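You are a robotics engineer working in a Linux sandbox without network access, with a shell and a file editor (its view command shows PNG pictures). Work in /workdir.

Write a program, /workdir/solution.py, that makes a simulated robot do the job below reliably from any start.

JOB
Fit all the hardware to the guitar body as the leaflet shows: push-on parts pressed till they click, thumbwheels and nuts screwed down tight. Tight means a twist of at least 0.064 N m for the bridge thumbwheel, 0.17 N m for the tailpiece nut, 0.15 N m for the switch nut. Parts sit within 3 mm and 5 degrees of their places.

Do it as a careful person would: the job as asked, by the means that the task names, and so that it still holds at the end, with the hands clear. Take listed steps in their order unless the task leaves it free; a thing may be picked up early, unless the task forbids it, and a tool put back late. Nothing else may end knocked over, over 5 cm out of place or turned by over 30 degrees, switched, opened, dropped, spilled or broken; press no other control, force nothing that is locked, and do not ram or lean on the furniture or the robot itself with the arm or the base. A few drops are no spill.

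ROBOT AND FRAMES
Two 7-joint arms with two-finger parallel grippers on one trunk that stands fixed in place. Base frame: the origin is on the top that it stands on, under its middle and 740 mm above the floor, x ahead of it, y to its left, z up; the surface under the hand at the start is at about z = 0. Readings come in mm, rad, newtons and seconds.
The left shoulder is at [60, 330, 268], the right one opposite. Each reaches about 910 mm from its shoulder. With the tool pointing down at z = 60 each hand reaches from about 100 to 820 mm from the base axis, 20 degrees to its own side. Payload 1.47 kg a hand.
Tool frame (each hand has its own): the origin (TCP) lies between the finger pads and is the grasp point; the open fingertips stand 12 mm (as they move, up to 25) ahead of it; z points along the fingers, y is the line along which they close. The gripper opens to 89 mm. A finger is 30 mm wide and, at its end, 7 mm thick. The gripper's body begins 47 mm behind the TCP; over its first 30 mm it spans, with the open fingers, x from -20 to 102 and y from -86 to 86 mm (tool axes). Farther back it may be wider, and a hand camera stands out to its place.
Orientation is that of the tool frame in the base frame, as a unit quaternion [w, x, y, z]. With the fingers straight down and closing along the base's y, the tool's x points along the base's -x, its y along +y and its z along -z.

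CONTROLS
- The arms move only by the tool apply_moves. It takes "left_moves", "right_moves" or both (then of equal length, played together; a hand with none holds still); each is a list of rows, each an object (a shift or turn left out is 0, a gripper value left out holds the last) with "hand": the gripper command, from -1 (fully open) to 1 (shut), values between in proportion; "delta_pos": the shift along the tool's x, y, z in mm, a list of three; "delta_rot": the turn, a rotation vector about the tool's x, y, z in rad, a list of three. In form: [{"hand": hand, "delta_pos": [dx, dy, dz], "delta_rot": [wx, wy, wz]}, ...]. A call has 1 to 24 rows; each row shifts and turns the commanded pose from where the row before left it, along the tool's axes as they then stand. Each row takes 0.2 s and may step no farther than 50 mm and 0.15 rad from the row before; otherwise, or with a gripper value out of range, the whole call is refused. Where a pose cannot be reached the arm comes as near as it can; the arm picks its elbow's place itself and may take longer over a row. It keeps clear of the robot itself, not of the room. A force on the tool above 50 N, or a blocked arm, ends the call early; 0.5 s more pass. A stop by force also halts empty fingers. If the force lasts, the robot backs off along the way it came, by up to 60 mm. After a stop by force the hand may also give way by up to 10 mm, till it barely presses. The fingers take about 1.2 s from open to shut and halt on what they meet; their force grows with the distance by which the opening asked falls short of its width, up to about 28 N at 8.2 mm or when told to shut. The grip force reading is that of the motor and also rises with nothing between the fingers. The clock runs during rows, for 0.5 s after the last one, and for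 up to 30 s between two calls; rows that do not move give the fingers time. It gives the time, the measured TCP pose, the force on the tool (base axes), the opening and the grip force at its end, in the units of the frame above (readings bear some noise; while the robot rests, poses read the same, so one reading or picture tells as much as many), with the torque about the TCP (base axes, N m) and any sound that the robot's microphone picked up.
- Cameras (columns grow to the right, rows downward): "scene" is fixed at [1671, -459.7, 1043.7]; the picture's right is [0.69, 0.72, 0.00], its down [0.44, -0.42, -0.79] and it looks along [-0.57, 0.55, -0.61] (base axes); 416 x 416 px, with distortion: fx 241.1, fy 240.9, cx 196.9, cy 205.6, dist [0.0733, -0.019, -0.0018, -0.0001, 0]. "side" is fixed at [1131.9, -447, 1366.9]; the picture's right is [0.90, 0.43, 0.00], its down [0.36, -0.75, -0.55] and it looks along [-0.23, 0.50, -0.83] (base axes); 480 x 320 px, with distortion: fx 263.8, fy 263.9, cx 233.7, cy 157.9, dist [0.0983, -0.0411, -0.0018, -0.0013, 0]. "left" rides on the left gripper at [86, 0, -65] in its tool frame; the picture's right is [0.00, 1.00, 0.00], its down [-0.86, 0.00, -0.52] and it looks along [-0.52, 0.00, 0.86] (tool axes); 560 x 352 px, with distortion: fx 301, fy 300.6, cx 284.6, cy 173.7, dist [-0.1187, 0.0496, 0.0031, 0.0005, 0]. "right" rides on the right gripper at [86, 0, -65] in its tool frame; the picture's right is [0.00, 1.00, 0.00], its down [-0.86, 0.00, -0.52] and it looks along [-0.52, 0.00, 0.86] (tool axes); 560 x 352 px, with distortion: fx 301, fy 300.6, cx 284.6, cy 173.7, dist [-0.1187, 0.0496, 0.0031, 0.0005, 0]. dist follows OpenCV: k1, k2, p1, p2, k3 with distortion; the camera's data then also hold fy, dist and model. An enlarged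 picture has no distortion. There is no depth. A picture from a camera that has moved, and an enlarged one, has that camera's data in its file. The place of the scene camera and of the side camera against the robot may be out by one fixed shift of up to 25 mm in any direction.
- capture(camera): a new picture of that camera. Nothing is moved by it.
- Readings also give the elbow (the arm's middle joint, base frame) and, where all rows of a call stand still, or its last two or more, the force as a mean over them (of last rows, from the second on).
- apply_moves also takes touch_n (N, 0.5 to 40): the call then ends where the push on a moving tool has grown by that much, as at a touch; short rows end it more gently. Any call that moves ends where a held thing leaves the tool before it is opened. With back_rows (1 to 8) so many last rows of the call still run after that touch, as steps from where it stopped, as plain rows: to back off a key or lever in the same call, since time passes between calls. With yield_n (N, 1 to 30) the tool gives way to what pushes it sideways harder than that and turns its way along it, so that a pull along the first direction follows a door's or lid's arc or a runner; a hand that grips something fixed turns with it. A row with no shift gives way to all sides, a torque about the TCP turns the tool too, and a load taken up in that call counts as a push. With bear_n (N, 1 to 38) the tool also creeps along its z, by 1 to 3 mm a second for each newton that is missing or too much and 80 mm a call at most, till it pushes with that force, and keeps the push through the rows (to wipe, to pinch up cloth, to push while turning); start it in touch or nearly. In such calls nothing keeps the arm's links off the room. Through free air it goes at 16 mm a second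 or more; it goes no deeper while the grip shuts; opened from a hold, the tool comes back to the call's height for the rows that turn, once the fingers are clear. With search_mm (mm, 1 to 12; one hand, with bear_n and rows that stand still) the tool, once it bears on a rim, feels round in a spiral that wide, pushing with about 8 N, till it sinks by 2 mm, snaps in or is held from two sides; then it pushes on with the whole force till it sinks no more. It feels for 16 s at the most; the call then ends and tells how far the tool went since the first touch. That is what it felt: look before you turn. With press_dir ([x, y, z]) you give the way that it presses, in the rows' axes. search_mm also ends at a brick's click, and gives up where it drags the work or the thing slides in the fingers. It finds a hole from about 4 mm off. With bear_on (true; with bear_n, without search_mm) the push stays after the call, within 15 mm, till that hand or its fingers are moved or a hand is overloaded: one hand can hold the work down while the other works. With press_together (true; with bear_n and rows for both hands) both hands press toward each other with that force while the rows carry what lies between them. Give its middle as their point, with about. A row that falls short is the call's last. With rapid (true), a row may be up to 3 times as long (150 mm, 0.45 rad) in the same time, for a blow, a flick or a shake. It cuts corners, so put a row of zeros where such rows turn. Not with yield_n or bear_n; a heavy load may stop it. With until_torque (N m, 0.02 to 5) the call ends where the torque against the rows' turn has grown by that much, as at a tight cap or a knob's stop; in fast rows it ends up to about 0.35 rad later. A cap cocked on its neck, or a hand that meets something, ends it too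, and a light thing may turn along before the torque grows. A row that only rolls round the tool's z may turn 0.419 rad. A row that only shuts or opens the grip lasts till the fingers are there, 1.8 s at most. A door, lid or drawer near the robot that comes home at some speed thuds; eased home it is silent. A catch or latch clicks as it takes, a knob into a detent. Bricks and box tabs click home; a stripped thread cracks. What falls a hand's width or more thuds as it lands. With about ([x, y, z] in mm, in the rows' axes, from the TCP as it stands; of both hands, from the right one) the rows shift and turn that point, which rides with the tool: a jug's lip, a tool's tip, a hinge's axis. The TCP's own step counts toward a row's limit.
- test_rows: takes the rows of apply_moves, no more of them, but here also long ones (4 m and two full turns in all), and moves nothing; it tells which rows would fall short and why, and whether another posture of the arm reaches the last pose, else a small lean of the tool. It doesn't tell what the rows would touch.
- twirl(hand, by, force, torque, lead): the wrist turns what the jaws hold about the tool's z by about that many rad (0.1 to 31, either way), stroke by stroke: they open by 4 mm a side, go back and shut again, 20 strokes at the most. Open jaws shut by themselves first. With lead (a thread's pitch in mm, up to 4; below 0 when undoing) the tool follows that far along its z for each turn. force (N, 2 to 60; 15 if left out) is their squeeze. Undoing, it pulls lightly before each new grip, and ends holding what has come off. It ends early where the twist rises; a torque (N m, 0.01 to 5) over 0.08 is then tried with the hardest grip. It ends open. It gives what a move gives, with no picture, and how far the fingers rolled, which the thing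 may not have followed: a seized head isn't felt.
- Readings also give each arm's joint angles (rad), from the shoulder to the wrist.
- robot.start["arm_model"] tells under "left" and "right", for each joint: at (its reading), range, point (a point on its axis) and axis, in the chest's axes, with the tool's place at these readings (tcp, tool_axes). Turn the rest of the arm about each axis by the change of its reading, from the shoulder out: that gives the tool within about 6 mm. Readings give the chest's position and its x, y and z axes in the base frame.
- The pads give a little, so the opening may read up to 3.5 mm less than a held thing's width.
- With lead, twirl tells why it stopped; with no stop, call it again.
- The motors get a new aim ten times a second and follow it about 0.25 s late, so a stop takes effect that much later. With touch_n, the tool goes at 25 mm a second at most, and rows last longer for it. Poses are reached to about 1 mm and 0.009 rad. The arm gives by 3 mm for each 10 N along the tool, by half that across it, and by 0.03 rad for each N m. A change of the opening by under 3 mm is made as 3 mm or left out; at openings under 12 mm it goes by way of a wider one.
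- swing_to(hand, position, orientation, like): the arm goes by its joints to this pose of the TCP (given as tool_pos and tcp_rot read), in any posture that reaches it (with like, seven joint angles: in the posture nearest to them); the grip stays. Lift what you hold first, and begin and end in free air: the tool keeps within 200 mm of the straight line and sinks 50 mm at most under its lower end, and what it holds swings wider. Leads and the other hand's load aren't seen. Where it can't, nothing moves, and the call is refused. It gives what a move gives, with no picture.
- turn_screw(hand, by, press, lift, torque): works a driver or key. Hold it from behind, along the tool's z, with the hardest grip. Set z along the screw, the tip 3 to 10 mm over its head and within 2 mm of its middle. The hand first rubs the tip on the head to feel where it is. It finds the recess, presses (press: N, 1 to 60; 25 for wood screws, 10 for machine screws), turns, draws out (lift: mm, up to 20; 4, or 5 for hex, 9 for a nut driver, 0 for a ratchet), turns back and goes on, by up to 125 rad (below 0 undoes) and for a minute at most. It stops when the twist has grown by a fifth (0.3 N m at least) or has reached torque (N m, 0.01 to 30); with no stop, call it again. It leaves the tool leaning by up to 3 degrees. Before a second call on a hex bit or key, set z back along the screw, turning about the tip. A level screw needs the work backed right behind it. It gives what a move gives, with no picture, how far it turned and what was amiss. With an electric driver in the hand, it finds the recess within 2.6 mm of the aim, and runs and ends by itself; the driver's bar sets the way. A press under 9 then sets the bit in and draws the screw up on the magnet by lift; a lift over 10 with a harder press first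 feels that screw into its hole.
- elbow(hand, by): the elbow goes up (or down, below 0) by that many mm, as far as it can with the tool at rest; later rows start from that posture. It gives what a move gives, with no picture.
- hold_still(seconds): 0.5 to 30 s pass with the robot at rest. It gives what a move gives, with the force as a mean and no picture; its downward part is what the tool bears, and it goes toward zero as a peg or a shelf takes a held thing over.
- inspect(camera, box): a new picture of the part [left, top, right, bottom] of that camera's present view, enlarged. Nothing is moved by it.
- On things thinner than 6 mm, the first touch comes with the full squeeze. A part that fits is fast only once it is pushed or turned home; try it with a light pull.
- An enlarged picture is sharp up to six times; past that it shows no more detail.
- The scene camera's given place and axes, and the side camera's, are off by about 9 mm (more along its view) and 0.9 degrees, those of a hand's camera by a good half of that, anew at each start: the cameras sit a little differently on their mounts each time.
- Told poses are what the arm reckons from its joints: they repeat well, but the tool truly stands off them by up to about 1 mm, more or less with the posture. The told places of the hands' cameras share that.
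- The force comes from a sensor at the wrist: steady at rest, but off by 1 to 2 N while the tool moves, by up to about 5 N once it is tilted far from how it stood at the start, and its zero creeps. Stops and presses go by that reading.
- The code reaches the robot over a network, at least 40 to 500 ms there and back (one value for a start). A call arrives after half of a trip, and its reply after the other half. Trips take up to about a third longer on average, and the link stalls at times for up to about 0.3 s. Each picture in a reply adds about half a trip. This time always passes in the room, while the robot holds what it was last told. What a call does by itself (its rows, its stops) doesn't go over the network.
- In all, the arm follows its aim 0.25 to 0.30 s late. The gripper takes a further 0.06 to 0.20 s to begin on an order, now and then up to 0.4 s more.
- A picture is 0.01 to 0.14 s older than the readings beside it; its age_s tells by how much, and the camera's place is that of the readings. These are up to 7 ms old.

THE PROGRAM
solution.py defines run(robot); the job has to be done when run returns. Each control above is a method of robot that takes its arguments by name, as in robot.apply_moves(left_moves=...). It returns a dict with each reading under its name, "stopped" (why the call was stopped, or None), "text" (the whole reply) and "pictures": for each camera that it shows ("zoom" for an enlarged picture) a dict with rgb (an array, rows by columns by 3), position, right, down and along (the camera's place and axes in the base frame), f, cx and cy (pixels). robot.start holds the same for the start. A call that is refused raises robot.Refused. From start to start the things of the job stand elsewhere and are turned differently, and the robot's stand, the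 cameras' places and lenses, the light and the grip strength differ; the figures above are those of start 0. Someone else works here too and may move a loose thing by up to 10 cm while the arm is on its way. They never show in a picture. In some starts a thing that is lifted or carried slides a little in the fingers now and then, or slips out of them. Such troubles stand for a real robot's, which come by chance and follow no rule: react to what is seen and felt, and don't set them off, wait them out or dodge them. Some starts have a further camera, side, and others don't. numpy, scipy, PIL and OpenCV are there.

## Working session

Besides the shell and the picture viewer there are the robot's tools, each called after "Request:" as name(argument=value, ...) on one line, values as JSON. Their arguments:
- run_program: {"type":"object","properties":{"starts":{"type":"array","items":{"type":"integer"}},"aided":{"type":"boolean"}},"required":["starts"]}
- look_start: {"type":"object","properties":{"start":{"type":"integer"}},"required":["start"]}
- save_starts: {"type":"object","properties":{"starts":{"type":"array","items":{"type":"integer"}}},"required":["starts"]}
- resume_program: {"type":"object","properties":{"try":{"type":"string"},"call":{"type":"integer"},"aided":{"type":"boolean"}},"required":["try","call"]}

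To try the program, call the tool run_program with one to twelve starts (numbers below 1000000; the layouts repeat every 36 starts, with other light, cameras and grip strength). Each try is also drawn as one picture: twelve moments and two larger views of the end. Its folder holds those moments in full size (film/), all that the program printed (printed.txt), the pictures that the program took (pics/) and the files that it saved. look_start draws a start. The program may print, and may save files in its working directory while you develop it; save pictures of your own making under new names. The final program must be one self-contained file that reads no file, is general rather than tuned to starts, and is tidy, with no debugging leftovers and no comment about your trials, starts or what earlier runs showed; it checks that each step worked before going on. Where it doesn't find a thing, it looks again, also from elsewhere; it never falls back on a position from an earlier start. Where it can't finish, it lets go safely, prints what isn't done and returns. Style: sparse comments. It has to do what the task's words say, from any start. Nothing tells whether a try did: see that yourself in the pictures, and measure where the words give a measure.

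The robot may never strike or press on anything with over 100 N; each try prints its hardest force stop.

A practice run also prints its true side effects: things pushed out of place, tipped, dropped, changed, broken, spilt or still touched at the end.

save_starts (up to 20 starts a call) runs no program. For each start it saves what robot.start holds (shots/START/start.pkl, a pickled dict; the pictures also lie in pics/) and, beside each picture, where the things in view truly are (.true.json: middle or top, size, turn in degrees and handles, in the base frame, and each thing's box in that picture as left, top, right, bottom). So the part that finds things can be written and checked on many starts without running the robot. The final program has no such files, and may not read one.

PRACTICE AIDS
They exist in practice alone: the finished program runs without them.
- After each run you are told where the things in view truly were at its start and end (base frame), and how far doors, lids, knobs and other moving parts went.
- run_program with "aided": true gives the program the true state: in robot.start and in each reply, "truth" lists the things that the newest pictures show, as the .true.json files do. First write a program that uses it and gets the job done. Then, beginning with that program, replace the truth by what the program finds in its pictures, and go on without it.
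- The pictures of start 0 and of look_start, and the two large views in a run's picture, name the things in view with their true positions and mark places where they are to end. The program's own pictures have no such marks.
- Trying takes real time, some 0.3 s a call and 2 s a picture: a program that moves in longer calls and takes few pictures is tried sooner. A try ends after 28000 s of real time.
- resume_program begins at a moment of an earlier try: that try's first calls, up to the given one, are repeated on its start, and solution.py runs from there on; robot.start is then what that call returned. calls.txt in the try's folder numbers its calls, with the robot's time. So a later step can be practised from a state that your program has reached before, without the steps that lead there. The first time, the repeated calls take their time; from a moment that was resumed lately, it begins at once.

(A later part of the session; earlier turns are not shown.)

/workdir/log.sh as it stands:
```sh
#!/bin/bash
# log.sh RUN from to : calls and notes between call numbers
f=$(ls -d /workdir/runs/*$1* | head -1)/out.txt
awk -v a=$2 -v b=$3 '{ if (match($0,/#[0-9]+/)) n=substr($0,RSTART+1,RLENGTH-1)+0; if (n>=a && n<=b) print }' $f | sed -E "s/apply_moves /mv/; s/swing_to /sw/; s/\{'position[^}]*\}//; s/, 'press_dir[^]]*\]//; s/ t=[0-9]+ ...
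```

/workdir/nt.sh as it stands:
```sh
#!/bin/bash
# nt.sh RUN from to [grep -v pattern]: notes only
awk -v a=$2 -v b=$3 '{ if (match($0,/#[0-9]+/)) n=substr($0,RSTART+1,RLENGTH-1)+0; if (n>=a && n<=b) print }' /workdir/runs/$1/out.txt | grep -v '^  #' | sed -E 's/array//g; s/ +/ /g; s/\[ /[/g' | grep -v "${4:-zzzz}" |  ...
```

Request:
run_program(starts=[171,173,177,179,182,186,188,192,193,199,200,203])

```text
start 171: the program ran to its end; ended at 2658 s after 1682 calls; force stops 0; side effects: none; picture: runs/035_start171/film.png
truly, at the start (base frame, mm): guitar body middle [530.0, -66.0, 35.0], turned 93.0 degrees; saddle bridge middle [400.0, 254.0, 16.0], turned 47.0 degrees; tailpiece middle [438.0, 327.0, 15.0], turned 90.0 degrees; switch washer middle [520.0, 205.0, 19.0], turned 90.0 degrees; black pickup middle [647.0, -359.0, 22.0], turned 15.0 degrees; pickup ring middle [542.0, -356.0, 12.0], turned 3.0 degrees; cream pickup middle [620.0, -465.0, 22.0], turned 80.0 degrees; pickup ring middle [489.0, -512.0, 11.0], turned -79.0 degrees; bridge thumbwheel middle [520.0, 265.0, 12.0], turned 90.0 degrees; tailpiece nut middle [464.0, 205.0, 16.0], turned 90.0 degrees; bridge thumbwheel middle [538.0, 216.0, 12.0], turned -119.0 degrees; tailpiece nut middle [476.0, 274.0, 16.0], turned 169.0 degrees; volume knob middle [636.0, 283.0, 17.0], turned -104.0 degrees; volume knob middle [523.0, 404.0, 9.0], turned -175.0 degrees; tone knob middle [414.0, 412.0, 9.0], turned -128.0 degrees; tone knob middle [577.0, 416.0, 9.0], turned 40.0 degrees
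truly, at the end (base frame, mm): guitar body middle [530.0, -66.0, 35.0], turned 93.0 degrees; saddle bridge middle [398.0, 254.0, 16.0], turned 47.0 degrees; tailpiece middle [438.0, 327.0, 15.0], turned 90.0 degrees; switch washer middle [520.0, 205.0, 19.0], turned 90.0 degrees; black pickup middle [647.0, -359.0, 22.0], turned 15.0 degrees; pickup ring middle [542.0, -356.0, 12.0], turned 3.0 degrees; cream pickup middle [620.0, -465.0, 22.0], turned 80.0 degrees; pickup ring middle [489.0, -512.0, 11.0], turned -79.0 degrees; bridge thumbwheel middle [496.0, -143.0, 47.0], turned 70.0 degrees; tailpiece nut middle [464.0, 205.0, 16.0], turned 90.0 degrees; bridge thumbwheel middle [538.0, 216.0, 12.0], turned -119.0 degrees; pickguard middle [425.0, -406.0, 20.0], turned 88.0 degrees; pickup board middle [528.0, -416.0, 9.0], turned 88.0 degrees; fittings board middle [520.0, 265.0, 12.0], turned 90.0 degrees
Trying again: something is in the way of the fingers at the thumbwheel.
Trying again: something is in the way of the fingers at the thumbwheel.
Trying again: something is in the way of the fingers at the thumbwheel.
Trying again: something is in the way of the fingers at the thumbwheel.
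Trying again: something is in the way of the fingers at the thumbwheel.
Trying again: something is in the way of the fingers at the thumbwheel.
Trying again: something is in the way of the fingers at the thumbwheel.
Trying again: something is in the way of the fingers at the thumbwheel.
Stopping: no loose thumbwheel is to be seen.
Not done: thumbwheel not fitted; tailpiece not fitted; tailpiece nut not fitted; tailpiece nut not fitted; bridge not fitted; cream pickup not fitted; black pickup not fitted; pickup ring not fitted; pickup ring not fitted; pickguard not fitted; switch washer not fitted; switch nut not fitted; switch tip not fitted; black knob not fitted; black knob not fitted; orange knob not fitted; orange knob not fitted.

start 173: the program ran to its end; ended at 1849 s after 763 calls; force stops 0; side effects: none; picture: runs/035_start173/film.png
truly, at the start (base frame, mm): guitar body middle [530.0, 26.0, 35.0], turned 88.0 degrees; saddle bridge middle [368.0, 321.0, 14.0], turned 55.0 degrees; tailpiece middle [438.0, 427.0, 15.0], turned 90.0 degrees; switch washer middle [520.0, 305.0, 19.0], turned 90.0 degrees; black pickup middle [614.0, -264.0, 22.0], turned 100.0 degrees; pickup ring middle [513.0, -271.0, 12.0], turned 91.0 degrees; cream pickup middle [620.0, -356.0, 22.0], turned 86.0 degrees; pickup ring middle [492.0, -411.0, 12.0], turned 33.0 degrees; bridge thumbwheel middle [520.0, 365.0, 12.0], turned 90.0 degrees; tailpiece nut middle [464.0, 305.0, 16.0], turned 90.0 degrees; bridge thumbwheel middle [520.0, 423.0, 12.0], turned 90.0 degrees; tailpiece nut middle [434.0, 379.0, 16.0], turned 166.0 degrees; volume knob middle [439.0, 507.0, 9.0], turned 8.0 degrees; volume knob middle [514.0, 502.0, 9.0], turned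 -122.0 degrees; tone knob middle [598.0, 496.0, 9.0], turned 140.0 degrees; tone knob middle [393.0, 497.0, 9.0], turned 27.0 degrees
truly, at the end (base frame, mm): guitar body middle [529.0, 26.0, 35.0], turned 88.0 degrees; saddle bridge middle [526.0, -50.0, 59.0], turned 88.0 degrees; tailpiece middle [524.0, -98.0, 49.0], turned 88.0 degrees; switch washer middle [520.0, 305.0, 19.0], turned 90.0 degrees; black pickup middle [531.0, 94.0, 40.0], turned 88.0 degrees; pickup ring middle [531.0, 94.0, 46.0], turned 88.0 degrees; cream pickup middle [527.0, 0.0, 40.0], turned 88.0 degrees; pickup ring middle [527.0, 0.0, 46.0], turned 88.0 degrees; bridge thumbwheel middle [489.0, -48.0, 47.0], turned 103.0 degrees; tailpiece nut middle [483.0, -96.0, 63.0], turned 36.0 degrees; bridge thumbwheel middle [563.0, -51.0, 47.0], turned 58.0 degrees; tailpiece nut middle [565.0, -99.0, 63.0], turned 110.0 degrees; volume knob middle [514.0, 502.0, 9.0], turned -122.0 degrees; tone knob middle [598.0, 496.0, 9.0], turned 140.0 degrees; pickguard middle [644.0, 90.0, 46.0], turned 100.0 degrees; fittings board middle [520.0, 365.0, 12.0], turned 90.0 degrees
Trying again: the thumbwheel was not gripped.
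Trying again: the right hand was stopped on its way (stopped in row 12 (right hand): the held thing left the tool; the commanded pose is now the measured one).
Trying again: the left hand was stopped on its way (stopped in row 4 (left hand): the arm was blocked (upper arm on something outside); the commanded pose is now the measured one).
Trying again: the left hand was stopped on its way (None).
Trying again: the left hand was stopped on its way (None).
Trying again: the left hand was stopped on its way (None).
Trying again: the left hand was stopped on its way (None).
Trying again: the left hand was stopped on its way (None).
Trying again: the left hand was stopped on its way (None).
Trying again: the left hand was stopped on its way (None).
Trying again: the left hand was stopped on its way (None).
Trying again: the left hand was stopped on its way (None).
Trying again: the left hand was stopped on its way (None).
Trying again: the left hand was stopped on its way (None).
Trying again: the left hand was stopped on its way (None).
Stopping: the pickguard could not be fitted.
Not done: pickguard not fitted; switch washer not fitted; switch nut not fitted; switch tip not fitted; black knob not fitted; black knob not fitted; orange knob not fitted; orange knob not fitted.

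start 177: the program ran to its end; ended at 2156 s after 877 calls; force stops 0; side effects: none; picture: runs/035_start177/film.png
truly, at the start (base frame, mm): guitar body middle [525.0, -65.0, 35.0], turned 89.0 degrees; saddle bridge middle [367.0, 197.0, 14.0], turned -123.0 degrees; tailpiece middle [438.0, 327.0, 15.0], turned 90.0 degrees; switch washer middle [520.0, 205.0, 19.0], turned 90.0 degrees; black pickup middle [660.0, -355.0, 22.0], turned 4.0 degrees; pickup ring middle [515.0, -366.0, 12.0], turned 87.0 degrees; cream pickup middle [616.0, -457.0, 22.0], turned 82.0 degrees; pickup ring middle [501.0, -496.0, 12.0], turned 8.0 degrees; bridge thumbwheel middle [484.0, 215.0, 12.0], turned -1.0 degrees; tailpiece nut middle [441.0, 222.0, 16.0], turned -2.0 degrees; bridge thumbwheel middle [520.0, 323.0, 12.0], turned 90.0 degrees; tailpiece nut middle [464.0, 261.0, 16.0], turned 90.0 degrees; volume knob middle [547.0, 414.0, 9.0], turned -161.0 degrees; volume knob middle [618.0, 339.0, 17.0], turned -162.0 degrees; tone knob middle [425.0, 418.0, 9.0], turned 129.0 degrees; tone knob middle [637.0, 239.0, 17.0], turned 107.0 degrees
truly, at the end (base frame, mm): guitar body middle [524.0, -66.0, 35.0], turned 89.0 degrees; saddle bridge middle [522.0, -142.0, 59.0], turned 89.0 degrees; tailpiece middle [521.0, -190.0, 49.0], turned -91.0 degrees; switch washer middle [436.0, 64.0, 43.0], turned 133.0 degrees; black pickup middle [524.0, 2.0, 40.0], turned 89.0 degrees; pickup ring middle [522.0, -92.0, 46.0], turned 89.0 degrees; cream pickup middle [522.0, -92.0, 40.0], turned 89.0 degrees; pickup ring middle [524.0, 2.0, 46.0], turned 89.0 degrees; bridge thumbwheel middle [558.0, -142.0, 47.0], turned -38.0 degrees;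 tailpiece nut middle [561.0, -190.0, 63.0], turned -54.0 degrees; bridge thumbwheel middle [484.0, -141.0, 47.0], turned 53.0 degrees; tailpiece nut middle [479.0, -189.0, 63.0], turned 110.0 degrees; volume knob middle [643.0, -140.0, 55.0], turned -164.0 degrees; volume knob middle [608.0, -167.0, 55.0], turned 44.0 degrees; tone knob middle [641.0, -200.0, 55.0], turned 128.0 degrees; tone knob middle [602.0, -225.0, 55.0], turned 45.0 degrees
All the hardware is fitted.

start 179: the program ran to its end; ended at 2145 s after 889 calls; force stops 0; side effects: none; picture: runs/035_start179/film.png
truly, at the start (base frame, mm): guitar body middle [533.0, 21.0, 35.0], turned 92.0 degrees; saddle bridge middle [412.0, 298.0, 16.0], turned -174.0 degrees; tailpiece middle [438.0, 427.0, 15.0], turned 90.0 degrees; switch washer middle [520.0, 305.0, 19.0], turned 90.0 degrees; black pickup middle [615.0, -270.0, 22.0], turned 98.0 degrees; pickup ring middle [514.0, -273.0, 12.0], turned 89.0 degrees; cream pickup middle [618.0, -362.0, 22.0], turned 84.0 degrees; pickup ring middle [517.0, -364.0, 12.0], turned 94.0 degrees; bridge thumbwheel middle [506.0, 347.0, 12.0], turned -119.0 degrees; tailpiece nut middle [464.0, 305.0, 16.0], turned 90.0 degrees; bridge thumbwheel middle [520.0, 423.0, 12.0], turned 90.0 degrees; tailpiece nut middle [464.0, 361.0, 16.0], turned 90.0 degrees; volume knob middle [630.0, 305.0, 17.0], turned 90.0 degrees; volume knob middle [618.0, 435.0, 17.0], turned -19.0 degrees; tone knob middle [600.0, 359.0, 17.0], turned -25.0 degrees; tone knob middle [575.0, 305.0, 17.0], turned 90.0 degrees
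truly, at the end (base frame, mm): guitar body middle [532.0, 21.0, 35.0], turned 91.0 degrees; saddle bridge middle [532.0, -55.0, 59.0], turned -89.0 degrees; tailpiece middle [534.0, -103.0, 49.0], turned 91.0 degrees; switch washer middle [437.0, 147.0, 43.0], turned 136.0 degrees; black pickup middle [529.0, 89.0, 40.0], turned 91.0 degrees; pickup ring middle [531.0, -5.0, 46.0], turned 92.0 degrees; cream pickup middle [531.0, -5.0, 40.0], turned 92.0 degrees; pickup ring middle [529.0, 89.0, 46.0], turned 91.0 degrees; bridge thumbwheel middle [496.0, -55.0, 47.0], turned -113.0 degrees; tailpiece nut middle [493.0, -104.0, 63.0], turned 41.0 degrees; bridge thumbwheel middle [569.0, -54.0, 47.0], turned 49.0 degrees; tailpiece nut middle [575.0, -101.0, 63.0], turned 29.0 degrees; volume knob middle [654.0, -47.0, 55.0], turned 33.0 degrees; volume knob middle [620.0, -76.0, 55.0], turned -165.0 degrees; tone knob middle [617.0, -134.0, 55.0], turned -84.0 degrees; tone knob middle [655.0, -107.0, 55.0], turned 18.0 degrees
Not done: the black knob may not be fully home.

start 182: the program ran to its end; ended at 1652 s after 801 calls; force stops 0; side effects: none; picture: runs/035_start182/film.png
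truly, at the start (base frame, mm): guitar body middle [508.0, 23.0, 35.0], turned 88.0 degrees; saddle bridge middle [383.0, 300.0, 16.0], turned 49.0 degrees; tailpiece middle [438.0, 427.0, 15.0], turned 90.0 degrees; switch washer middle [520.0, 305.0, 19.0], turned 90.0 degrees; black pickup middle [619.0, -248.0, 22.0], turned 164.0 degrees; pickup ring middle [512.0, -269.0, 12.0], turned 87.0 degrees; cream pickup middle [613.0, -361.0, 22.0], turned 82.0 degrees; pickup ring middle [500.0, -425.0, 10.0], turned -141.0 degrees; bridge thumbwheel middle [520.0, 365.0, 12.0], turned 90.0 degrees; tailpiece nut middle [464.0, 305.0, 16.0], turned 90.0 degrees; bridge thumbwheel middle [520.0, 423.0, 12.0], turned 90.0 degrees; tailpiece nut middle [441.0, 365.0, 16.0], turned -172.0 degrees; volume knob middle [630.0, 305.0, 17.0], turned 90.0 degrees; volume knob middle [634.0, 489.0, 9.0], turned 4.0 degrees; tone knob middle [491.0, 508.0, 9.0], turned 136.0 degrees; tone knob middle [617.0, 380.0, 17.0], turned -62.0 degrees
truly, at the end (base frame, mm): guitar body middle [508.0, 23.0, 35.0], turned 88.0 degrees; saddle bridge middle [503.0, -53.0, 59.0], turned 88.0 degrees; tailpiece middle [501.0, -101.0, 49.0], turned 88.0 degrees; switch washer middle [421.0, 156.0, 43.0], turned 132.0 degrees; black pickup middle [509.0, 91.0, 40.0], turned 88.0 degrees; pickup ring middle [506.0, -2.0, 46.0], turned 87.0 degrees; cream pickup middle [506.0, -2.0, 40.0], turned 88.0 degrees; pickup ring middle [509.0, 92.0, 46.0], turned -92.0 degrees; bridge thumbwheel middle [467.0, -51.0, 47.0], turned 49.0 degrees; tailpiece nut middle [543.0, -102.0, 63.0], turned -166.0 degrees; volume knob middle [626.0, -53.0, 55.0], turned 25.0 degrees; tone knob middle [622.0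, -113.0, 55.0], turned -19.0 degrees; tone knob middle [582.0, -137.0, 55.0], turned 158.0 degrees; switch nut middle [422.0, 155.0, 48.0], turned -175.0 degrees; switch tip middle [422.0, 155.0, 70.0], turned 74.0 degrees; pickguard middle [593.0, 82.0, 52.0], turned 87.0 degrees
All the hardware is fitted.

start 186: the program ran to its end; ended at 1841 s after 910 calls; force stops 0; side effects: none; picture: runs/035_start186/film.png
truly, at the start (base frame, mm): guitar body middle [537.0, -84.0, 35.0], turned 87.0 degrees; saddle bridge middle [408.0, 229.0, 16.0], turned -180.0 degrees; tailpiece middle [438.0, 327.0, 15.0], turned 90.0 degrees; switch washer middle [520.0, 205.0, 19.0], turned 90.0 degrees; black pickup middle [613.0, -369.0, 22.0], turned 96.0 degrees; pickup ring middle [512.0, -369.0, 12.0], turned 87.0 degrees; cream pickup middle [613.0, -461.0, 22.0], turned 82.0 degrees; pickup ring middle [500.0, -500.0, 12.0], turned -64.0 degrees; bridge thumbwheel middle [520.0, 265.0, 12.0], turned 90.0 degrees; tailpiece nut middle [464.0, 205.0, 16.0], turned 90.0 degrees; bridge thumbwheel middle [520.0, 323.0, 12.0], turned 90.0 degrees; tailpiece nut middle [468.0, 281.0, 16.0], turned 92.0 degrees; volume knob middle [622.0, 204.0, 17.0], turned -141.0 degrees; volume knob middle [637.0, 416.0, 9.0], turned 24.0 degrees; tone knob middle [619.0, 278.0, 17.0], turned -81.0 degrees; tone knob middle [575.0, 205.0, 17.0], turned 90.0 degrees
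truly, at the end (base frame, mm): guitar body middle [537.0, -84.0, 35.0], turned 87.0 degrees; saddle bridge middle [532.0, -160.0, 59.0], turned 87.0 degrees; tailpiece middle [528.0, -208.0, 49.0], turned -93.0 degrees; switch washer middle [453.0, 49.0, 43.0], turned 131.0 degrees; black pickup middle [539.0, -16.0, 40.0], turned 86.0 degrees; pickup ring middle [534.0, -110.0, 46.0], turned 87.0 degrees; cream pickup middle [534.0, -110.0, 40.0], turned 86.0 degrees; pickup ring middle [539.0, -16.0, 46.0], turned -93.0 degrees; bridge thumbwheel middle [568.0, -162.0, 47.0], turned 29.0 degrees; tailpiece nut middle [488.0, -205.0, 63.0], turned 17.0 degrees; bridge thumbwheel middle [494.0, -158.0, 47.0], turned 42.0 degrees; tailpiece nut middle [570.0, -210.0, 63.0], turned 52.0 degrees; volume knob middle [617.0, -188.0, 55.0], turned -134.0 degrees; volume knob middle [653.0, -162.0, 55.0], turned -121.0 degrees; tone knob middle [649.0, -222.0, 55.0], turned -149.0 degrees; tone knob middle [609.0, -246.0, 55.0], turned 68.0 degrees
All the hardware is fitted.

start 188: the program ran to its end; ended at 1301 s after 681 calls; force stops 0; side effects: none; picture: runs/035_start188/film.png
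truly, at the start (base frame, mm): guitar body middle [524.0, -67.0, 35.0], turned 89.0 degrees; saddle bridge middle [352.0, 328.0, 8.0], turned -2.0 degrees; tailpiece middle [438.0, 327.0, 15.0], turned 90.0 degrees; switch washer middle [520.0, 205.0, 19.0], turned 90.0 degrees; black pickup middle [663.0, -337.0, 22.0], turned -103.0 degrees; pickup ring middle [531.0, -352.0, 12.0], turned -125.0 degrees; cream pickup middle [618.0, -465.0, 22.0], turned 82.0 degrees; pickup ring middle [501.0, -458.0, 12.0], turned 58.0 degrees; bridge thumbwheel middle [520.0, 265.0, 12.0], turned 90.0 degrees; tailpiece nut middle [464.0, 205.0, 16.0], turned 90.0 degrees; bridge thumbwheel middle [538.0, 341.0, 12.0], turned -92.0 degrees; tailpiece nut middle [426.0, 249.0, 16.0], turned -175.0 degrees; volume knob middle [630.0, 205.0, 17.0], turned 90.0 degrees; volume knob middle [635.0, 359.0, 17.0], turned -39.0 degrees; tone knob middle [617.0, 278.0, 17.0], turned -49.0 degrees; tone knob middle [575.0, 205.0, 17.0], turned 90.0 degrees
truly, at the end (base frame, mm): guitar body middle [524.0, -67.0, 35.0], turned 88.0 degrees; saddle bridge middle [352.0, 328.0, 8.0], turned -2.0 degrees; tailpiece middle [518.0, -191.0, 49.0], turned -92.0 degrees; switch washer middle [520.0, 205.0, 19.0], turned 90.0 degrees; black pickup middle [663.0, -337.0, 22.0], turned -103.0 degrees; pickup ring middle [531.0, -352.0, 12.0], turned -125.0 degrees; cream pickup middle [618.0, -465.0, 22.0], turned 82.0 degrees; pickup ring middle [501.0, -458.0, 12.0], turned 58.0 degrees; bridge thumbwheel middle [557.0, -144.0, 47.0], turned 21.0 degrees; bridge thumbwheel middle [483.0, -141.0, 47.0], turned 135.0 degrees; tailpiece nut middle [478.0, -189.0, 63.0], turned 114.0 degrees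; volume knob middle [630.0, 205.0, 17.0], turned 90.0 degrees; volume knob middle [635.0, 359.0, 17.0], turned -39.0 degrees; tone knob middle [617.0, 278.0, 17.0], turned -49.0 degrees; tone knob middle [575.0, 205.0, 17.0], turned 90.0 degrees; pickguard middle [422.0, -413.0, 20.0], turned 90.0 degrees
Trying again: the left hand was stopped on its way (stopped in row 4 (left hand): the held thing left the tool; the commanded pose is now the measured one).
Stopping: no loose tailpiece nut is to be seen.
Not done: tailpiece nut not fitted; bridge not fitted; cream pickup not fitted; black pickup not fitted; pickup ring not fitted; pickup ring not fitted; pickguard not fitted; switch washer not fitted; switch nut not fitted; switch tip not fitted; black knob not fitted; black knob not fitted; orange knob not fitted; orange knob not fitted.

start 192: the program ran to its end; ended at 2004 s after 835 calls; force stops 0; side effects: none; picture: runs/035_start192/film.png
truly, at the start (base frame, mm): guitar body middle [508.0, 21.0, 35.0], turned 87.0 degrees; saddle bridge middle [400.0, 354.0, 16.0], turned 39.0 degrees; tailpiece middle [438.0, 427.0, 15.0], turned 90.0 degrees; switch washer middle [520.0, 305.0, 19.0], turned 90.0 degrees; black pickup middle [613.0, -269.0, 22.0], turned 96.0 degrees; pickup ring middle [512.0, -269.0, 12.0], turned 87.0 degrees; cream pickup middle [613.0, -361.0, 22.0], turned 82.0 degrees; pickup ring middle [512.0, -361.0, 12.0], turned 92.0 degrees; bridge thumbwheel middle [511.0, 377.0, 12.0], turned 92.0 degrees; tailpiece nut middle [464.0, 305.0, 16.0], turned 90.0 degrees; bridge thumbwheel middle [520.0, 423.0, 12.0], turned 90.0 degrees; tailpiece nut middle [464.0, 361.0, 16.0], turned 90.0 degrees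; volume knob middle [606.0, 418.0, 17.0], turned -158.0 degrees; volume knob middle [539.0, 523.0, 9.0], turned 130.0 degrees; tone knob middle [630.0, 365.0, 17.0], turned 90.0 degrees; tone knob middle [475.0, 520.0, 9.0], turned 155.0 degrees
truly, at the end (base frame, mm): guitar body middle [508.0, 21.0, 35.0], turned 87.0 degrees; saddle bridge middle [502.0, -55.0, 59.0], turned 87.0 degrees; tailpiece middle [500.0, -103.0, 49.0], turned 87.0 degrees; switch washer middle [423.0, 153.0, 43.0], turned 99.0 degrees; black pickup middle [510.0, 88.0, 40.0], turned 87.0 degrees; pickup ring middle [510.0, 89.0, 46.0], turned 87.0 degrees; cream pickup middle [505.0, -5.0, 40.0], turned 87.0 degrees; pickup ring middle [505.0, -5.0, 46.0], turned 87.0 degrees; bridge thumbwheel middle [466.0, -53.0, 47.0], turned 49.0 degrees; tailpiece nut middle [541.0, -105.0, 63.0], turned 134.0 degrees; volume knob middle [625.0, -57.0, 55.0], turned -166.0 degrees; tone knob middle [580.0, -141.0, 55.0], turned 44.0 degrees; tone knob middle [620.0, -117.0, 55.0], turned 13.0 degrees; switch nut middle [424.0, 154.0, 49.0], turned -84.0 degrees; switch tip middle [424.0, 154.0, 70.0], turned 57.0 degrees; pickguard middle [594.0, 78.0, 52.0], turned 87.0 degrees
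Trying again: the left hand was stopped on its way (stopped in row 6 (left hand): the held thing left the tool; the commanded pose is now the measured one).
Trying again: the left hand was stopped on its way (stopped in row 3 (left hand): the held thing left the tool; the commanded pose is now the measured one).
All the hardware is fitted.

start 193: the program ran to its end; ended at 1732 s after 834 calls; force stops 0; side effects: none; picture: runs/035_start193/film.png
truly, at the start (base frame, mm): guitar body middle [515.0, 25.0, 35.0], turned 90.0 degrees; saddle bridge middle [395.0, 311.0, 16.0], turned 176.0 degrees; tailpiece middle [438.0, 427.0, 15.0], turned 90.0 degrees; switch washer middle [520.0, 305.0, 19.0], turned 90.0 degrees; black pickup middle [663.0, -237.0, 22.0], turned 134.0 degrees; pickup ring middle [520.0, -251.0, 12.0], turned -124.0 degrees; cream pickup middle [613.0, -361.0, 22.0], turned 82.0 degrees; pickup ring middle [494.0, -418.0, 11.0], turned -19.0 degrees; bridge thumbwheel middle [520.0, 365.0, 12.0], turned 90.0 degrees; tailpiece nut middle [441.0, 311.0, 16.0], turned -78.0 degrees; bridge thumbwheel middle [520.0, 423.0, 12.0], turned 90.0 degrees; tailpiece nut middle [442.0, 375.0, 16.0], turned -86.0 degrees; volume knob middle [487.0, 526.0, 9.0], turned -166.0 degrees; volume knob middle [626.0, 324.0, 17.0], turned 162.0 degrees; tone knob middle [626.0, 523.0, 9.0], turned 149.0 degrees; tone knob middle [550.0, 527.0, 9.0], turned 107.0 degrees
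truly, at the end (base frame, mm): guitar body middle [515.0, 26.0, 35.0], turned 90.0 degrees; saddle bridge middle [514.0, -50.0, 59.0], turned 90.0 degrees; tailpiece middle [514.0, -99.0, 49.0], turned 90.0 degrees; switch washer middle [424.0, 154.0, 43.0], turned 135.0 degrees; black pickup middle [514.0, 94.0, 40.0], turned 90.0 degrees; pickup ring middle [514.0, 0.0, 46.0], turned -90.0 degrees; cream pickup middle [514.0, -1.0, 40.0], turned 90.0 degrees; pickup ring middle [514.0, 94.0, 46.0], turned -90.0 degrees; bridge thumbwheel middle [476.0, -50.0, 47.0], turned 36.0 degrees; tailpiece nut middle [554.0, -98.0, 63.0], turned -77.0 degrees; volume knob middle [635.0, -46.0, 55.0], turned 86.0 degrees; tone knob middle [595.0, -132.0, 55.0], turned -16.0 degrees; tone knob middle [634.0, -106.0, 55.0], turned -59.0 degrees; switch nut middle [424.0, 154.0, 48.0], turned 44.0 degrees; switch tip middle [424.0, 154.0, 70.0], turned 46.0 degrees; pickguard middle [597.0, 88.0, 52.0], turned 90.0 degrees
Not done: the tailpiece may not be fully home.

start 199: the program ran to its end; ended at 1981 s after 887 calls; force stops 0; side effects: none; picture: runs/035_start199/film.png
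truly, at the start (base frame, mm): guitar body middle [544.0, 44.0, 35.0], turned 90.0 degrees; saddle bridge middle [358.0, 381.0, 13.0], turned 105.0 degrees; tailpiece middle [438.0, 427.0, 15.0], turned 90.0 degrees; switch washer middle [520.0, 305.0, 19.0], turned 90.0 degrees; black pickup middle [628.0, -245.0, 22.0], turned 134.0 degrees; pickup ring middle [528.0, -242.0, 12.0], turned -82.0 degrees; cream pickup middle [621.0, -366.0, 22.0], turned 84.0 degrees; pickup ring middle [496.0, -370.0, 12.0], turned 165.0 degrees; bridge thumbwheel middle [520.0, 365.0, 12.0], turned 90.0 degrees; tailpiece nut middle [430.0, 316.0, 16.0], turned 141.0 degrees; bridge thumbwheel middle [520.0, 423.0, 12.0], turned 90.0 degrees; tailpiece nut middle [464.0, 361.0, 16.0], turned 90.0 degrees; volume knob middle [630.0, 305.0, 17.0], turned 90.0 degrees; volume knob middle [458.0, 522.0, 9.0], turned -64.0 degrees; tone knob middle [630.0, 365.0, 17.0], turned 90.0 degrees; tone knob middle [582.0, 491.0, 9.0], turned 125.0 degrees
truly, at the end (base frame, mm): guitar body middle [544.0, 44.0, 35.0], turned 89.0 degrees; saddle bridge middle [543.0, -32.0, 59.0], turned 90.0 degrees; tailpiece middle [541.0, -80.0, 49.0], turned 90.0 degrees; switch washer middle [454.0, 173.0, 43.0], turned 149.0 degrees; black pickup middle [543.0, 111.0, 40.0], turned 89.0 degrees; pickup ring middle [543.0, 112.0, 46.0], turned -91.0 degrees; cream pickup middle [543.0, 18.0, 40.0], turned 89.0 degrees; pickup ring middle [543.0, 18.0, 46.0], turned 89.0 degrees; bridge thumbwheel middle [505.0, -32.0, 47.0], turned 34.0 degrees; tailpiece nut middle [501.0, -80.0, 63.0], turned 90.0 degrees; tailpiece nut middle [583.0, -80.0, 63.0], turned 50.0 degrees; volume knob middle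 [664.0, -29.0, 55.0], turned 43.0 degrees; tone knob middle [623.0, -115.0, 55.0], turned 49.0 degrees; tone knob middle [662.0, -89.0, 55.0], turned -28.0 degrees; switch nut middle [454.0, 173.0, 48.0], turned -163.0 degrees; switch tip middle [454.0, 173.0, 70.0], turned 62.0 degrees
Trying again: the left hand was stopped on its way (stopped in row 12 (left hand): the held thing left the tool; the commanded pose is now the measured one).
All the hardware is fitted.

start 200: the program ran to its end; ended at 1673 s after 796 calls; force stops 0; side effects: none; picture: runs/035_start200/film.png
truly, at the start (base frame, mm): guitar body middle [517.0, 31.0, 35.0], turned 89.0 degrees; saddle bridge middle [363.0, 318.0, 13.0], turned 93.0 degrees; tailpiece middle [415.0, 406.0, 15.0], turned 98.0 degrees; switch washer middle [520.0, 305.0, 19.0], turned 90.0 degrees; black pickup middle [654.0, -234.0, 22.0], turned -107.0 degrees; pickup ring middle [515.0, -270.0, 12.0], turned 88.0 degrees; cream pickup middle [618.0, -361.0, 22.0], turned 83.0 degrees; pickup ring middle [499.0, -419.0, 11.0], turned 27.0 degrees; bridge thumbwheel middle [520.0, 365.0, 12.0], turned 90.0 degrees; tailpiece nut middle [464.0, 305.0, 16.0], turned 90.0 degrees; bridge thumbwheel middle [494.0, 427.0, 12.0], turned 82.0 degrees; tailpiece nut middle [464.0, 361.0, 16.0], turned 90.0 degrees; volume knob middle [608.0, 530.0, 9.0], turned 131.0 degrees; volume knob middle [630.0, 425.0, 17.0], turned 90.0 degrees; tone knob middle [562.0, 516.0, 9.0], turned -84.0 degrees; tone knob middle [414.0, 507.0, 9.0], turned 178.0 degrees
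truly, at the end (base frame, mm): guitar body middle [516.0, 32.0, 35.0], turned 89.0 degrees; saddle bridge middle [514.0, -44.0, 59.0], turned 89.0 degrees; tailpiece middle [512.0, -92.0, 49.0], turned 88.0 degrees; switch washer middle [428.0, 163.0, 43.0], turned 133.0 degrees; black pickup middle [517.0, 100.0, 40.0], turned -91.0 degrees; pickup ring middle [515.0, 6.0, 46.0], turned 89.0 degrees; cream pickup middle [515.0, 6.0, 40.0], turned 88.0 degrees; pickup ring middle [517.0, 100.0, 46.0], turned 88.0 degrees; bridge thumbwheel middle [477.0, -43.0, 47.0], turned 49.0 degrees; tailpiece nut middle [471.0, -91.0, 63.0], turned 37.0 degrees; tailpiece nut middle [553.0, -93.0, 63.0], turned 67.0 degrees; volume knob middle [600.0, -70.0, 55.0], turned -23.0 degrees; volume knob middle [636.0, -43.0, 55.0], turned -3.0 degrees; tone knob middle [633.0, -103.0, 55.0], turned 135.0 degrees; tone knob middle [594.0, -128.0, 55.0], turned 10.0 degrees; switch nut middle [429.0, 163.0, 48.0], turned 118.0 degrees
All the hardware is fitted.

start 203: the program ran to its end; ended at 1827 s after 891 calls; force stops 0; side effects: none; picture: runs/035_start203/film.png
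truly, at the start (base frame, mm): guitar body middle [515.0, -76.0, 35.0], turned 90.0 degrees; saddle bridge middle [403.0, 193.0, 16.0], turned -14.0 degrees; tailpiece middle [438.0, 327.0, 15.0], turned 90.0 degrees; switch washer middle [520.0, 205.0, 19.0], turned 90.0 degrees; black pickup middle [613.0, -369.0, 22.0], turned 96.0 degrees; pickup ring middle [512.0, -369.0, 12.0], turned 87.0 degrees; cream pickup middle [613.0, -461.0, 22.0], turned 82.0 degrees; pickup ring middle [500.0, -508.0, 12.0], turned 172.0 degrees; bridge thumbwheel middle [520.0, 265.0, 12.0], turned 90.0 degrees; tailpiece nut middle [464.0, 205.0, 16.0], turned 90.0 degrees; bridge thumbwheel middle [524.0, 343.0, 12.0], turned -1.0 degrees; tailpiece nut middle [455.0, 262.0, 16.0], turned 14.0 degrees; volume knob middle [449.0, 403.0, 9.0], turned 138.0 degrees; volume knob middle [606.0, 359.0, 17.0], turned 67.0 degrees; tone knob middle [573.0, 313.0, 17.0], turned -32.0 degrees; tone knob middle [575.0, 205.0, 17.0], turned 90.0 degrees
truly, at the end (base frame, mm): guitar body middle [514.0, -76.0, 35.0], turned 90.0 degrees; saddle bridge middle [513.0, -152.0, 59.0], turned 90.0 degrees; tailpiece middle [513.0, -200.0, 49.0], turned -90.0 degrees; switch washer middle [424.0, 53.0, 43.0], turned 135.0 degrees; black pickup middle [513.0, -7.0, 40.0], turned 90.0 degrees; pickup ring middle [513.0, -101.0, 46.0], turned 90.0 degrees; cream pickup middle [513.0, -102.0, 40.0], turned 90.0 degrees; pickup ring middle [513.0, -7.0, 46.0], turned -89.0 degrees; bridge thumbwheel middle [550.0, -152.0, 47.0], turned 46.0 degrees; tailpiece nut middle [472.0, -199.0, 63.0], turned 83.0 degrees; bridge thumbwheel middle [476.0, -151.0, 47.0], turned -143.0 degrees; tailpiece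 nut middle [554.0, -200.0, 63.0], turned -35.0 degrees; volume knob middle [635.0, -148.0, 55.0], turned 16.0 degrees; volume knob middle [600.0, -176.0, 55.0], turned 8.0 degrees; tone knob middle [634.0, -208.0, 55.0], turned -21.0 degrees; tone knob middle [595.0, -234.0, 55.0], turned 31.0 degrees
All the hardware is fitted.
```

```bash
cd /workdir; cp -r src tmp/src035; for r in runs/035_*; do echo $r; grep -h "leant" $r/out.txt | cut -c1-260 | head -4; done; ./nt.sh 035_start171 40 330 | cut -c1-150 | head -90
```

```text
runs/035_start171
runs/035_start173
  #478 t=1292 apply_moves l  p=[646.2, 94.1, 115.0] F=[-0.4, 0.4, 0.4] Mz=-0.01 w=63.2 g=0.0 e=354/-0.1 STOP:row 4 the arm was blocked (upper arm on something outside) ['left hand out of reach, approached as far as the arm can: row 4 (row 4: the arm is stretch
  #479 t=1294 apply_moves l  p=[647.4, 93.5, 154.2] F=[0.1, 0.1, 1.0] Mz=0.02 w=63.2 g=0.0 e=333/-0.1 STOP:row 2 the arm was blocked (upper arm on something outside) ['left hand out of reach, approached as far as the arm can: row 2 (row 2: the arm is stretched
runs/035_start177
runs/035_start179
runs/035_start182
runs/035_start186
runs/035_start188
  #645 t=1259 swing_to r {'position': [662.2246004230287, -502.83670953061653, 165.0]} p=[662.0, -502.8, 165.2] F=[-0.4, 0.6, 0.4] Mz=0.01 w=32.5 g=0.0 e=482/0.0  ['the right upper arm leant on something, up to 11 N']
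  #646 t=1260 apply_moves r  p=[663.1, -502.9, 114.5] F=[0.0, 0.6, 0.7] Mz=0.01 w=32.5 g=0.1 e=471/0.0  ['the right upper arm leant on something, up to 14 N']
runs/035_start192
runs/035_start193
runs/035_start199
runs/035_start200
runs/035_start203
#52 == thumbwheel [-76. 37. 42.6]
#52 lead thumbwheel [521.15 265.36 9.38] 0.84
#54 above [(0.98, ([521., 265., 13.])), (0.98, ([521., 265., 13.])), (0.98, ([521., 265., 13.]))]
#54 grip own 0.0 crowd 0.02 clash 0.0 strain 0.01 roll 0.4
#58 identify thumbwheel 0.92 [0.21 0.23 0.45 0.45 0.17] [521.31 264.87 11.75] tilt 0.0
#58 grip own 0.0 crowd 0.01 clash 0.0 strain 0.0 roll -0.12
#67 held [-0.45 0.63 -1. ] 0.0 0.91 [-1.39 0.58 -0.09] -0.0 0.93
#67 guitar [528.99 -64.52 -0.49] 93.39 support 0.82
#70 probe [0. 0.] off [0.41 0.66] proud 17.9
#77 eased 2.1
#78 eased 2.1
#90 guitar [528.93 -65.35 -0.14] 93.41 support 0.85
#90 check proud [-0.04 0.13 3.7 ] support 0.75 colour 0.93
#100 guitar [528.8 -65.17 -0.09] 93.44 support 0.85
#100 check proud [-0.02 0.11 0.44] support 0.77 colour 0.92
#100 == thumbwheel [-76. -37. 42.6]
#100 lead thumbwheel [539.82 217.76 10.67] 0.74
#104 above [(0.7, ([539., 216., 13.])), (0.7, ([539., 216., 13.])), (0.7, ([539., 216., 13.]))]
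#104 grip own 0.6 crowd 0.95 clash 0.0 strain 0.03 roll 0.74
#108 identify thumbwheel 0.69 [0.38 0.18 0.34 0.34 0.17] [539.48 216.18 11.75] tilt 0.0
#108 grip own 0.6 crowd 0.98 clash 0.0 strain 0.03 roll 0.74
Trying again: something is in the way of the fingers at the thumbwheel.
#117 above [(0.73, ([539., 216., 13.])), (0.55, ([540., 217., 12.])), (0.52, ([540., 217., 13.]))]
#117 grip own 0.6 crowd 0.79 clash 0.0 strain 0.29 roll -2.4
#121 identify thumbwheel 0.46 [0.18 0.15 0.32 0.45 0.15] [539.08 216.24 15.56] tilt 0.0
#125 lead thumbwheel [578.38 267.64 -12.19] 0.69
#128 above [(0.71, ([577., 265., -8.])), (0.67, ([577., 265., -6.])), (0.67, ([577., 265., -6.]))]
#128 grip own 0.0 crowd 0.0 clash 0.0 strain 0.0 roll 0.12
#133 identify thumbwheel 0.45 [0.46 0.38 0.27 0.22 0.87] [574.34 265.34 3.75] tilt 0.0
#133 lead thumbwheel [466.34 203.33 13.46] 0.68
#136 above [(0.66, ([465., 202., -1.])), (0.6, ([465., 202., 5.])), (0.54, ([463., 206., 14.]))]
#136 grip own 0.6 crowd 0.38 clash 0.0 strain 0.09 roll -1.34
#140 identify thumbwheel 0.46 [0.65 0.45 0.33 0.32 0.48] [464.34 206.49 21.75] tilt 0.0
#140 lead thumbwheel [583.71 205.92 31.59] 0.62
#143 above [(0.67, ([586., 206., 39.])), (0.67, ([586., 206., 41.])), (0.67, ([586., 206., 39.]))]
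#143 grip own 0.0 crowd 0.08 clash 0.0 strain 0.03 roll -0.81
#147 identify thumbwheel 0.45 [0.43 0.86 0.54 0.3 0.41] [586.92 204.54 16.1 ] tilt 0.0
#147 lead thumbwheel [477.96 277.12 0.68] 0.65
#150 above [(0.59, ([477., 275., -2.])), (0.55, ([477., 276., 15.])), (0.55, ([477., 276., 15.]))]
#150 grip own 0.0 crowd 0.08 clash 0.0 strain 0.01 roll -0.39
#154 identify thumbwheel 0.45 [0.7 0.41 0.3 0.3 0.47] [477.82 275.21 3.75] tilt 0.0
#154 lead thumbwheel [539.82 217.76 10.67] 0.59
#157 above [(0.73, ([539., 216., 13.])), (0.73, ([539., 216., 13.])), (0.73, ([539., 216., 14.]))]
#157 grip own 0.6 crowd 0.79 clash 0.0 strain 0.29 roll -2.4
#161 identify thumbwheel 0.46 [0.17 0.13 0.32 0.45 0.15] [539.14 218.66 11.75] tilt 0.0
#161 lead thumbwheel [585.8 216.59 31.53] 0.58
#164 above [(0.71, ([585., 207., 40.])), (0.71, ([586., 207., 39.])), (0.7, ([586., 207., 38.]))]
#164 grip own 0.0 crowd 0.09 clash 0.0 strain 0.03 roll -0.82
#168 identify thumbwheel 0.42 [0.42 0.85 0.61 0.35 0.41] [587.25 204.96 16.24] tilt 0.0
#168 lead thumbwheel [483.89 329.07 1.34] 0.54
#171 above [(0.48, ([481., 328., 12.])), (0.48, ([481., 328., 7.])), (0.39, ([488., 329., 3.]))]
#171 grip own 0.6 crowd 0.32 clash 0.0 strain 0.0 roll -0.25
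#175 identify thumbwheel 0.48 [0.34 0.37 0.44 0.24 0.37] [479.89 328.34 17.89] tilt 0.0
#175 lead thumbwheel [575.97 262.04 -10.95] 0.49
#179 above [(0.66, ([577., 266., -9.])), (0.65, ([577., 266., -9.])), (0.65, ([577., 266., -8.]))]
#179 grip own 0.0 crowd 0.0 clash 0.0 strain 0.0 roll 0.12
#184 identify thumbwheel 0.41 [0.47 0.37 0.25 0.21 0.86] [573.2 265.09 3.75] tilt 0.0
#184 lead thumbwheel [646.99 -386.55 16.11] 0.45
#188 above [(0.66, ([645., -386., 5.])), (0.65, ([645., -386., 6.])), (0.65, ([645., -386., 8.]))]
#188 grip own 0.6 crowd 2.37 clash 0.0 strain 0.04 roll 0.9
#192 identify thumbwheel 0.42 [0.33 0.26 0.45 0.25 0.21] [643.57 -384.73 3.75] tilt 0.0
#192 grip own 0.6 crowd 2.37 clash 0.0 strain 0.0 roll -0.18
#197 identify thumbwheel 0.49 [0.46 0.31 0.23 0.23 0.29] [664.43 -379.51 11.75] tilt 0.0
#200 find guitar [529.41 -65.07 0. ] 0.84
#219 lead thumbwheel [527.96 2.93 33.62] 0.71
#222 above [(0.83, ([525., 3., 8.])), (0.81, ([525., 3., 10.])), (0.8, ([525., 3., 10.]))]
#222 grip own 0.0 crowd 0.86 clash 0.0 strain 0.23 roll -2.13
#226 identify thumbwheel 0.35 [0.19 0.2 0.23 0.12 0.21] [523.99 2.04 37.1 ] tilt 1.57
#226 lead thumbwheel [418.84 239. 16.89] 0.66
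#230 above [(0.76, ([403., 254., 38.])), (0.74, ([396., 261., 37.])), (0.73, ([414., 241., 49.]))]
#230 grip own 0.6 crowd 6.77 clash 0.0 strain 0.29 roll -2.07
#234 identify thumbwheel 0.58 [0.34 0.26 0.41 0.27 0.28] [402.08 255.96 11.1 ] tilt 1.57
#234 grip own 0.6 crowd 6.23 clash 0.0 strain 0.32 roll -2.04
#237 identify thumbwheel 0.67 [0.38 0.32 0.33 0.22 0.35] [414.42 241.16 19.1 ] tilt 1.57
#237 grip own 0.6 crowd 6.52 clash 0.0 strain 0.82 roll -1.96
#243 free side [-0.2 -0.14 0. ]
Trying again: something is in the way of the fingers at the thumbwheel.
#250 above [(0.67, ([414., 241., 18.])), (0.61, ([414., 241., 23.])), (0.61, ([401., 253., 40.]))]
#250 grip own 0.6 crowd 5.96 clash 0.0 strain 0.06 roll 1.13
#254 identify thumbwheel 0.6 [0.38 0.34 0.19 0.19 0.34] [413.71 239.55 19.1 ] tilt 1.57
#254 grip own 0.6 crowd 4.9 clash 0.0 strain 0.34 roll -2.06
#259 identify thumbwheel 0.55 [0.35 0.27 0.31 0.21 0.28] [399.3 253.54 29.1 ] tilt 1.57
#263 lead thumbwheel [385.27 267.79 17. ] 0.79
#265 above [(0.83, ([385., 267., 18.])), (0.82, ([385., 267., 18.])), (0.8, ([385., 267., 20.]))]
#265 grip own 0.6 crowd 6.86 clash 0.0 strain 1.57 roll -2.1
#269 identify thumbwheel 0.6 [0.35 0.35 0.3 0.18 0.41] [383.48 268.34 19.1 ] tilt 1.57
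#269 grip own 0.6 crowd 7.12 clash 0.0 strain 0.05 roll 1.02
#274 identify thumbwheel 0.6 [0.36 0.35 0.18 0.18 0.22] [400.24 252.59 11.1 ] tilt 1.57
#274 lead thumbwheel [414.61 240.63 19.15] 0.65
#277 above [(0.84, ([414., 240., 15.])), (0.78, ([414., 240., 9.])), (0.74, ([412., 242., 51.]))]
```

```bash
cd /workdir && ./log.sh 035_start171 100 124; cat pic.py; ./pic.py 035_start171 2 1.0 104 108 117 121
```

```text
#100 guitar [528.8 -65.17 -0.09] 93.44 support 0.85
#100 check proud [-0.02 0.11 0.44] support 0.77 colour 0.92
#100 == thumbwheel [-76. -37. 42.6]
#100 lead thumbwheel [539.82 217.76 10.67] 0.74
 #101 mvr p=[496.3,-143.3,165.3] F=[0.1,0.3,0.0] w=59.7 
 #102 swr p=[379.8,-430.4,260.0] F=[0.0,0.1,-0.5] w=59.7 
 #103 swl p=[489.3,229.1,176.7] F=[0.3,0.3,0.0] w=28.4 
#104 above [(0.7,([539.,216.,13.])),(0.7,([539.,216.,13.])),(0.7,([539.,216.,13.]))]
#104 grip own 0.6 crowd 0.95 clash 0.0 strain 0.03 roll 0.74
 #105 mvl p=[489.2,229.3,176.7] F=[0.3,0.1,-0.1] w=32.5 
 #106 swl p=[538.7,216.4,165.1] F=[0.3,0.1,0.0] w=32.5 
 #107 mvl p=[539.2,215.5,113.8] F=[0.1,-0.2,0.2] w=32.5 
#108 identify thumbwheel 0.69 [0.38 0.18 0.34 0.34 0.17] [539.48 216.18 11.75] tilt 0.0
#108 grip own 0.6 crowd 0.98 clash 0.0 strain 0.03 roll 0.74
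 #109 mvl p=[539.0,215.5,113.9] F=[-0.1,-0.3,-0.1] w=32.5 
 #110 mvl p=[549.2,222.6,113.9] F=[0.1,0.0,0.0] w=32.5 
 #111 mvl p=[549.8,221.2,74.8] F=[0.1,-0.2,-0.1] w=32.5 
 #112 mvl T p=[548.7,222.3,41.7] F=[0.0,-0.5,0.9] w=32.5 STOP:row 13 touch 
Trying again: something is in the way of the fingers at the thumbwheel.
 #113 mvl p=[548.5,222.5,41.5] F=[0.4,-0.2,-0.1] w=39.6 
 #114 mvl p=[548.4,222.7,113.7] F=[0.2,-0.1,0.1] w=39.6 
 #115 mvl p=[549.2,222.5,164.7] F=[0.4,-0.1,-0.2] w=39.6 
 #116 swl p=[489.8,227.7,172.6] F=[0.2,0.1,-0.2] w=39.6 
#117 above [(0.73,([539.,216.,13.])),(0.55,([540.,217.,12.])),(0.52,([540.,217.,13.]))]
#117 grip own 0.6 crowd 0.79 clash 0.0 strain 0.29 roll -2.4
 #118 mvl p=[490.2,227.7,172.6] F=[0.3,0.2,-0.2] w=32.5 
 #119 swl p=[538.7,216.4,163.8] F=[0.2,-0.2,-0.5] w=32.5 
 #120 mvl p=[539.7,216.0,114.6] F=[0.0,-0.1,0.0] w=32.5 
#121 identify thumbwheel 0.46 [0.18 0.15 0.32 0.45 0.15] [539.08 216.24 15.56] tilt 0.0
 #122 mvl p=[539.6,216.3,165.4] F=[-0.1,-0.1,0.2] w=32.5 
 #123 swl p=[488.0,216.0,314.2] F=[0.2,0.2,0.1] w=32.5 
#!/usr/bin/env python3
# pic.py RUN cols scale n n a-b ... : pictures by Spy number
exec(open('/workdir/dev/off.py').read())
run=os.path.basename(glob.glob(f'/workdir/runs/*{sys.argv[1]}*')[0]) if (os:=__import__('os')) else 0
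L=load(run); sel=[]
for a in sys.argv[4:]:
    lo,hi=(map(int,a.split('-')) if '-' in a else (int(a),int(a))); sel+=[p for p in L if lo<=p['n']<=hi]
ims=[]
for p in sel:
    im=(255*(p['rgb'][:,:,::-1]/p['white'][::-1]/255).clip(0,1)**.7).astype(np.uint8).copy() if 'white' in p else p['rgb'][:,:,::-1].copy()
    im=cv2.resize(im,(560,352)); cv2.putText(im,str(p['n']),(3,22),0,.8,(0,255,255),2); ims.append(im)
mont(ims,'/workdir/tmp/a.png',int(sys.argv[2]),float(sys.argv[3]))
```

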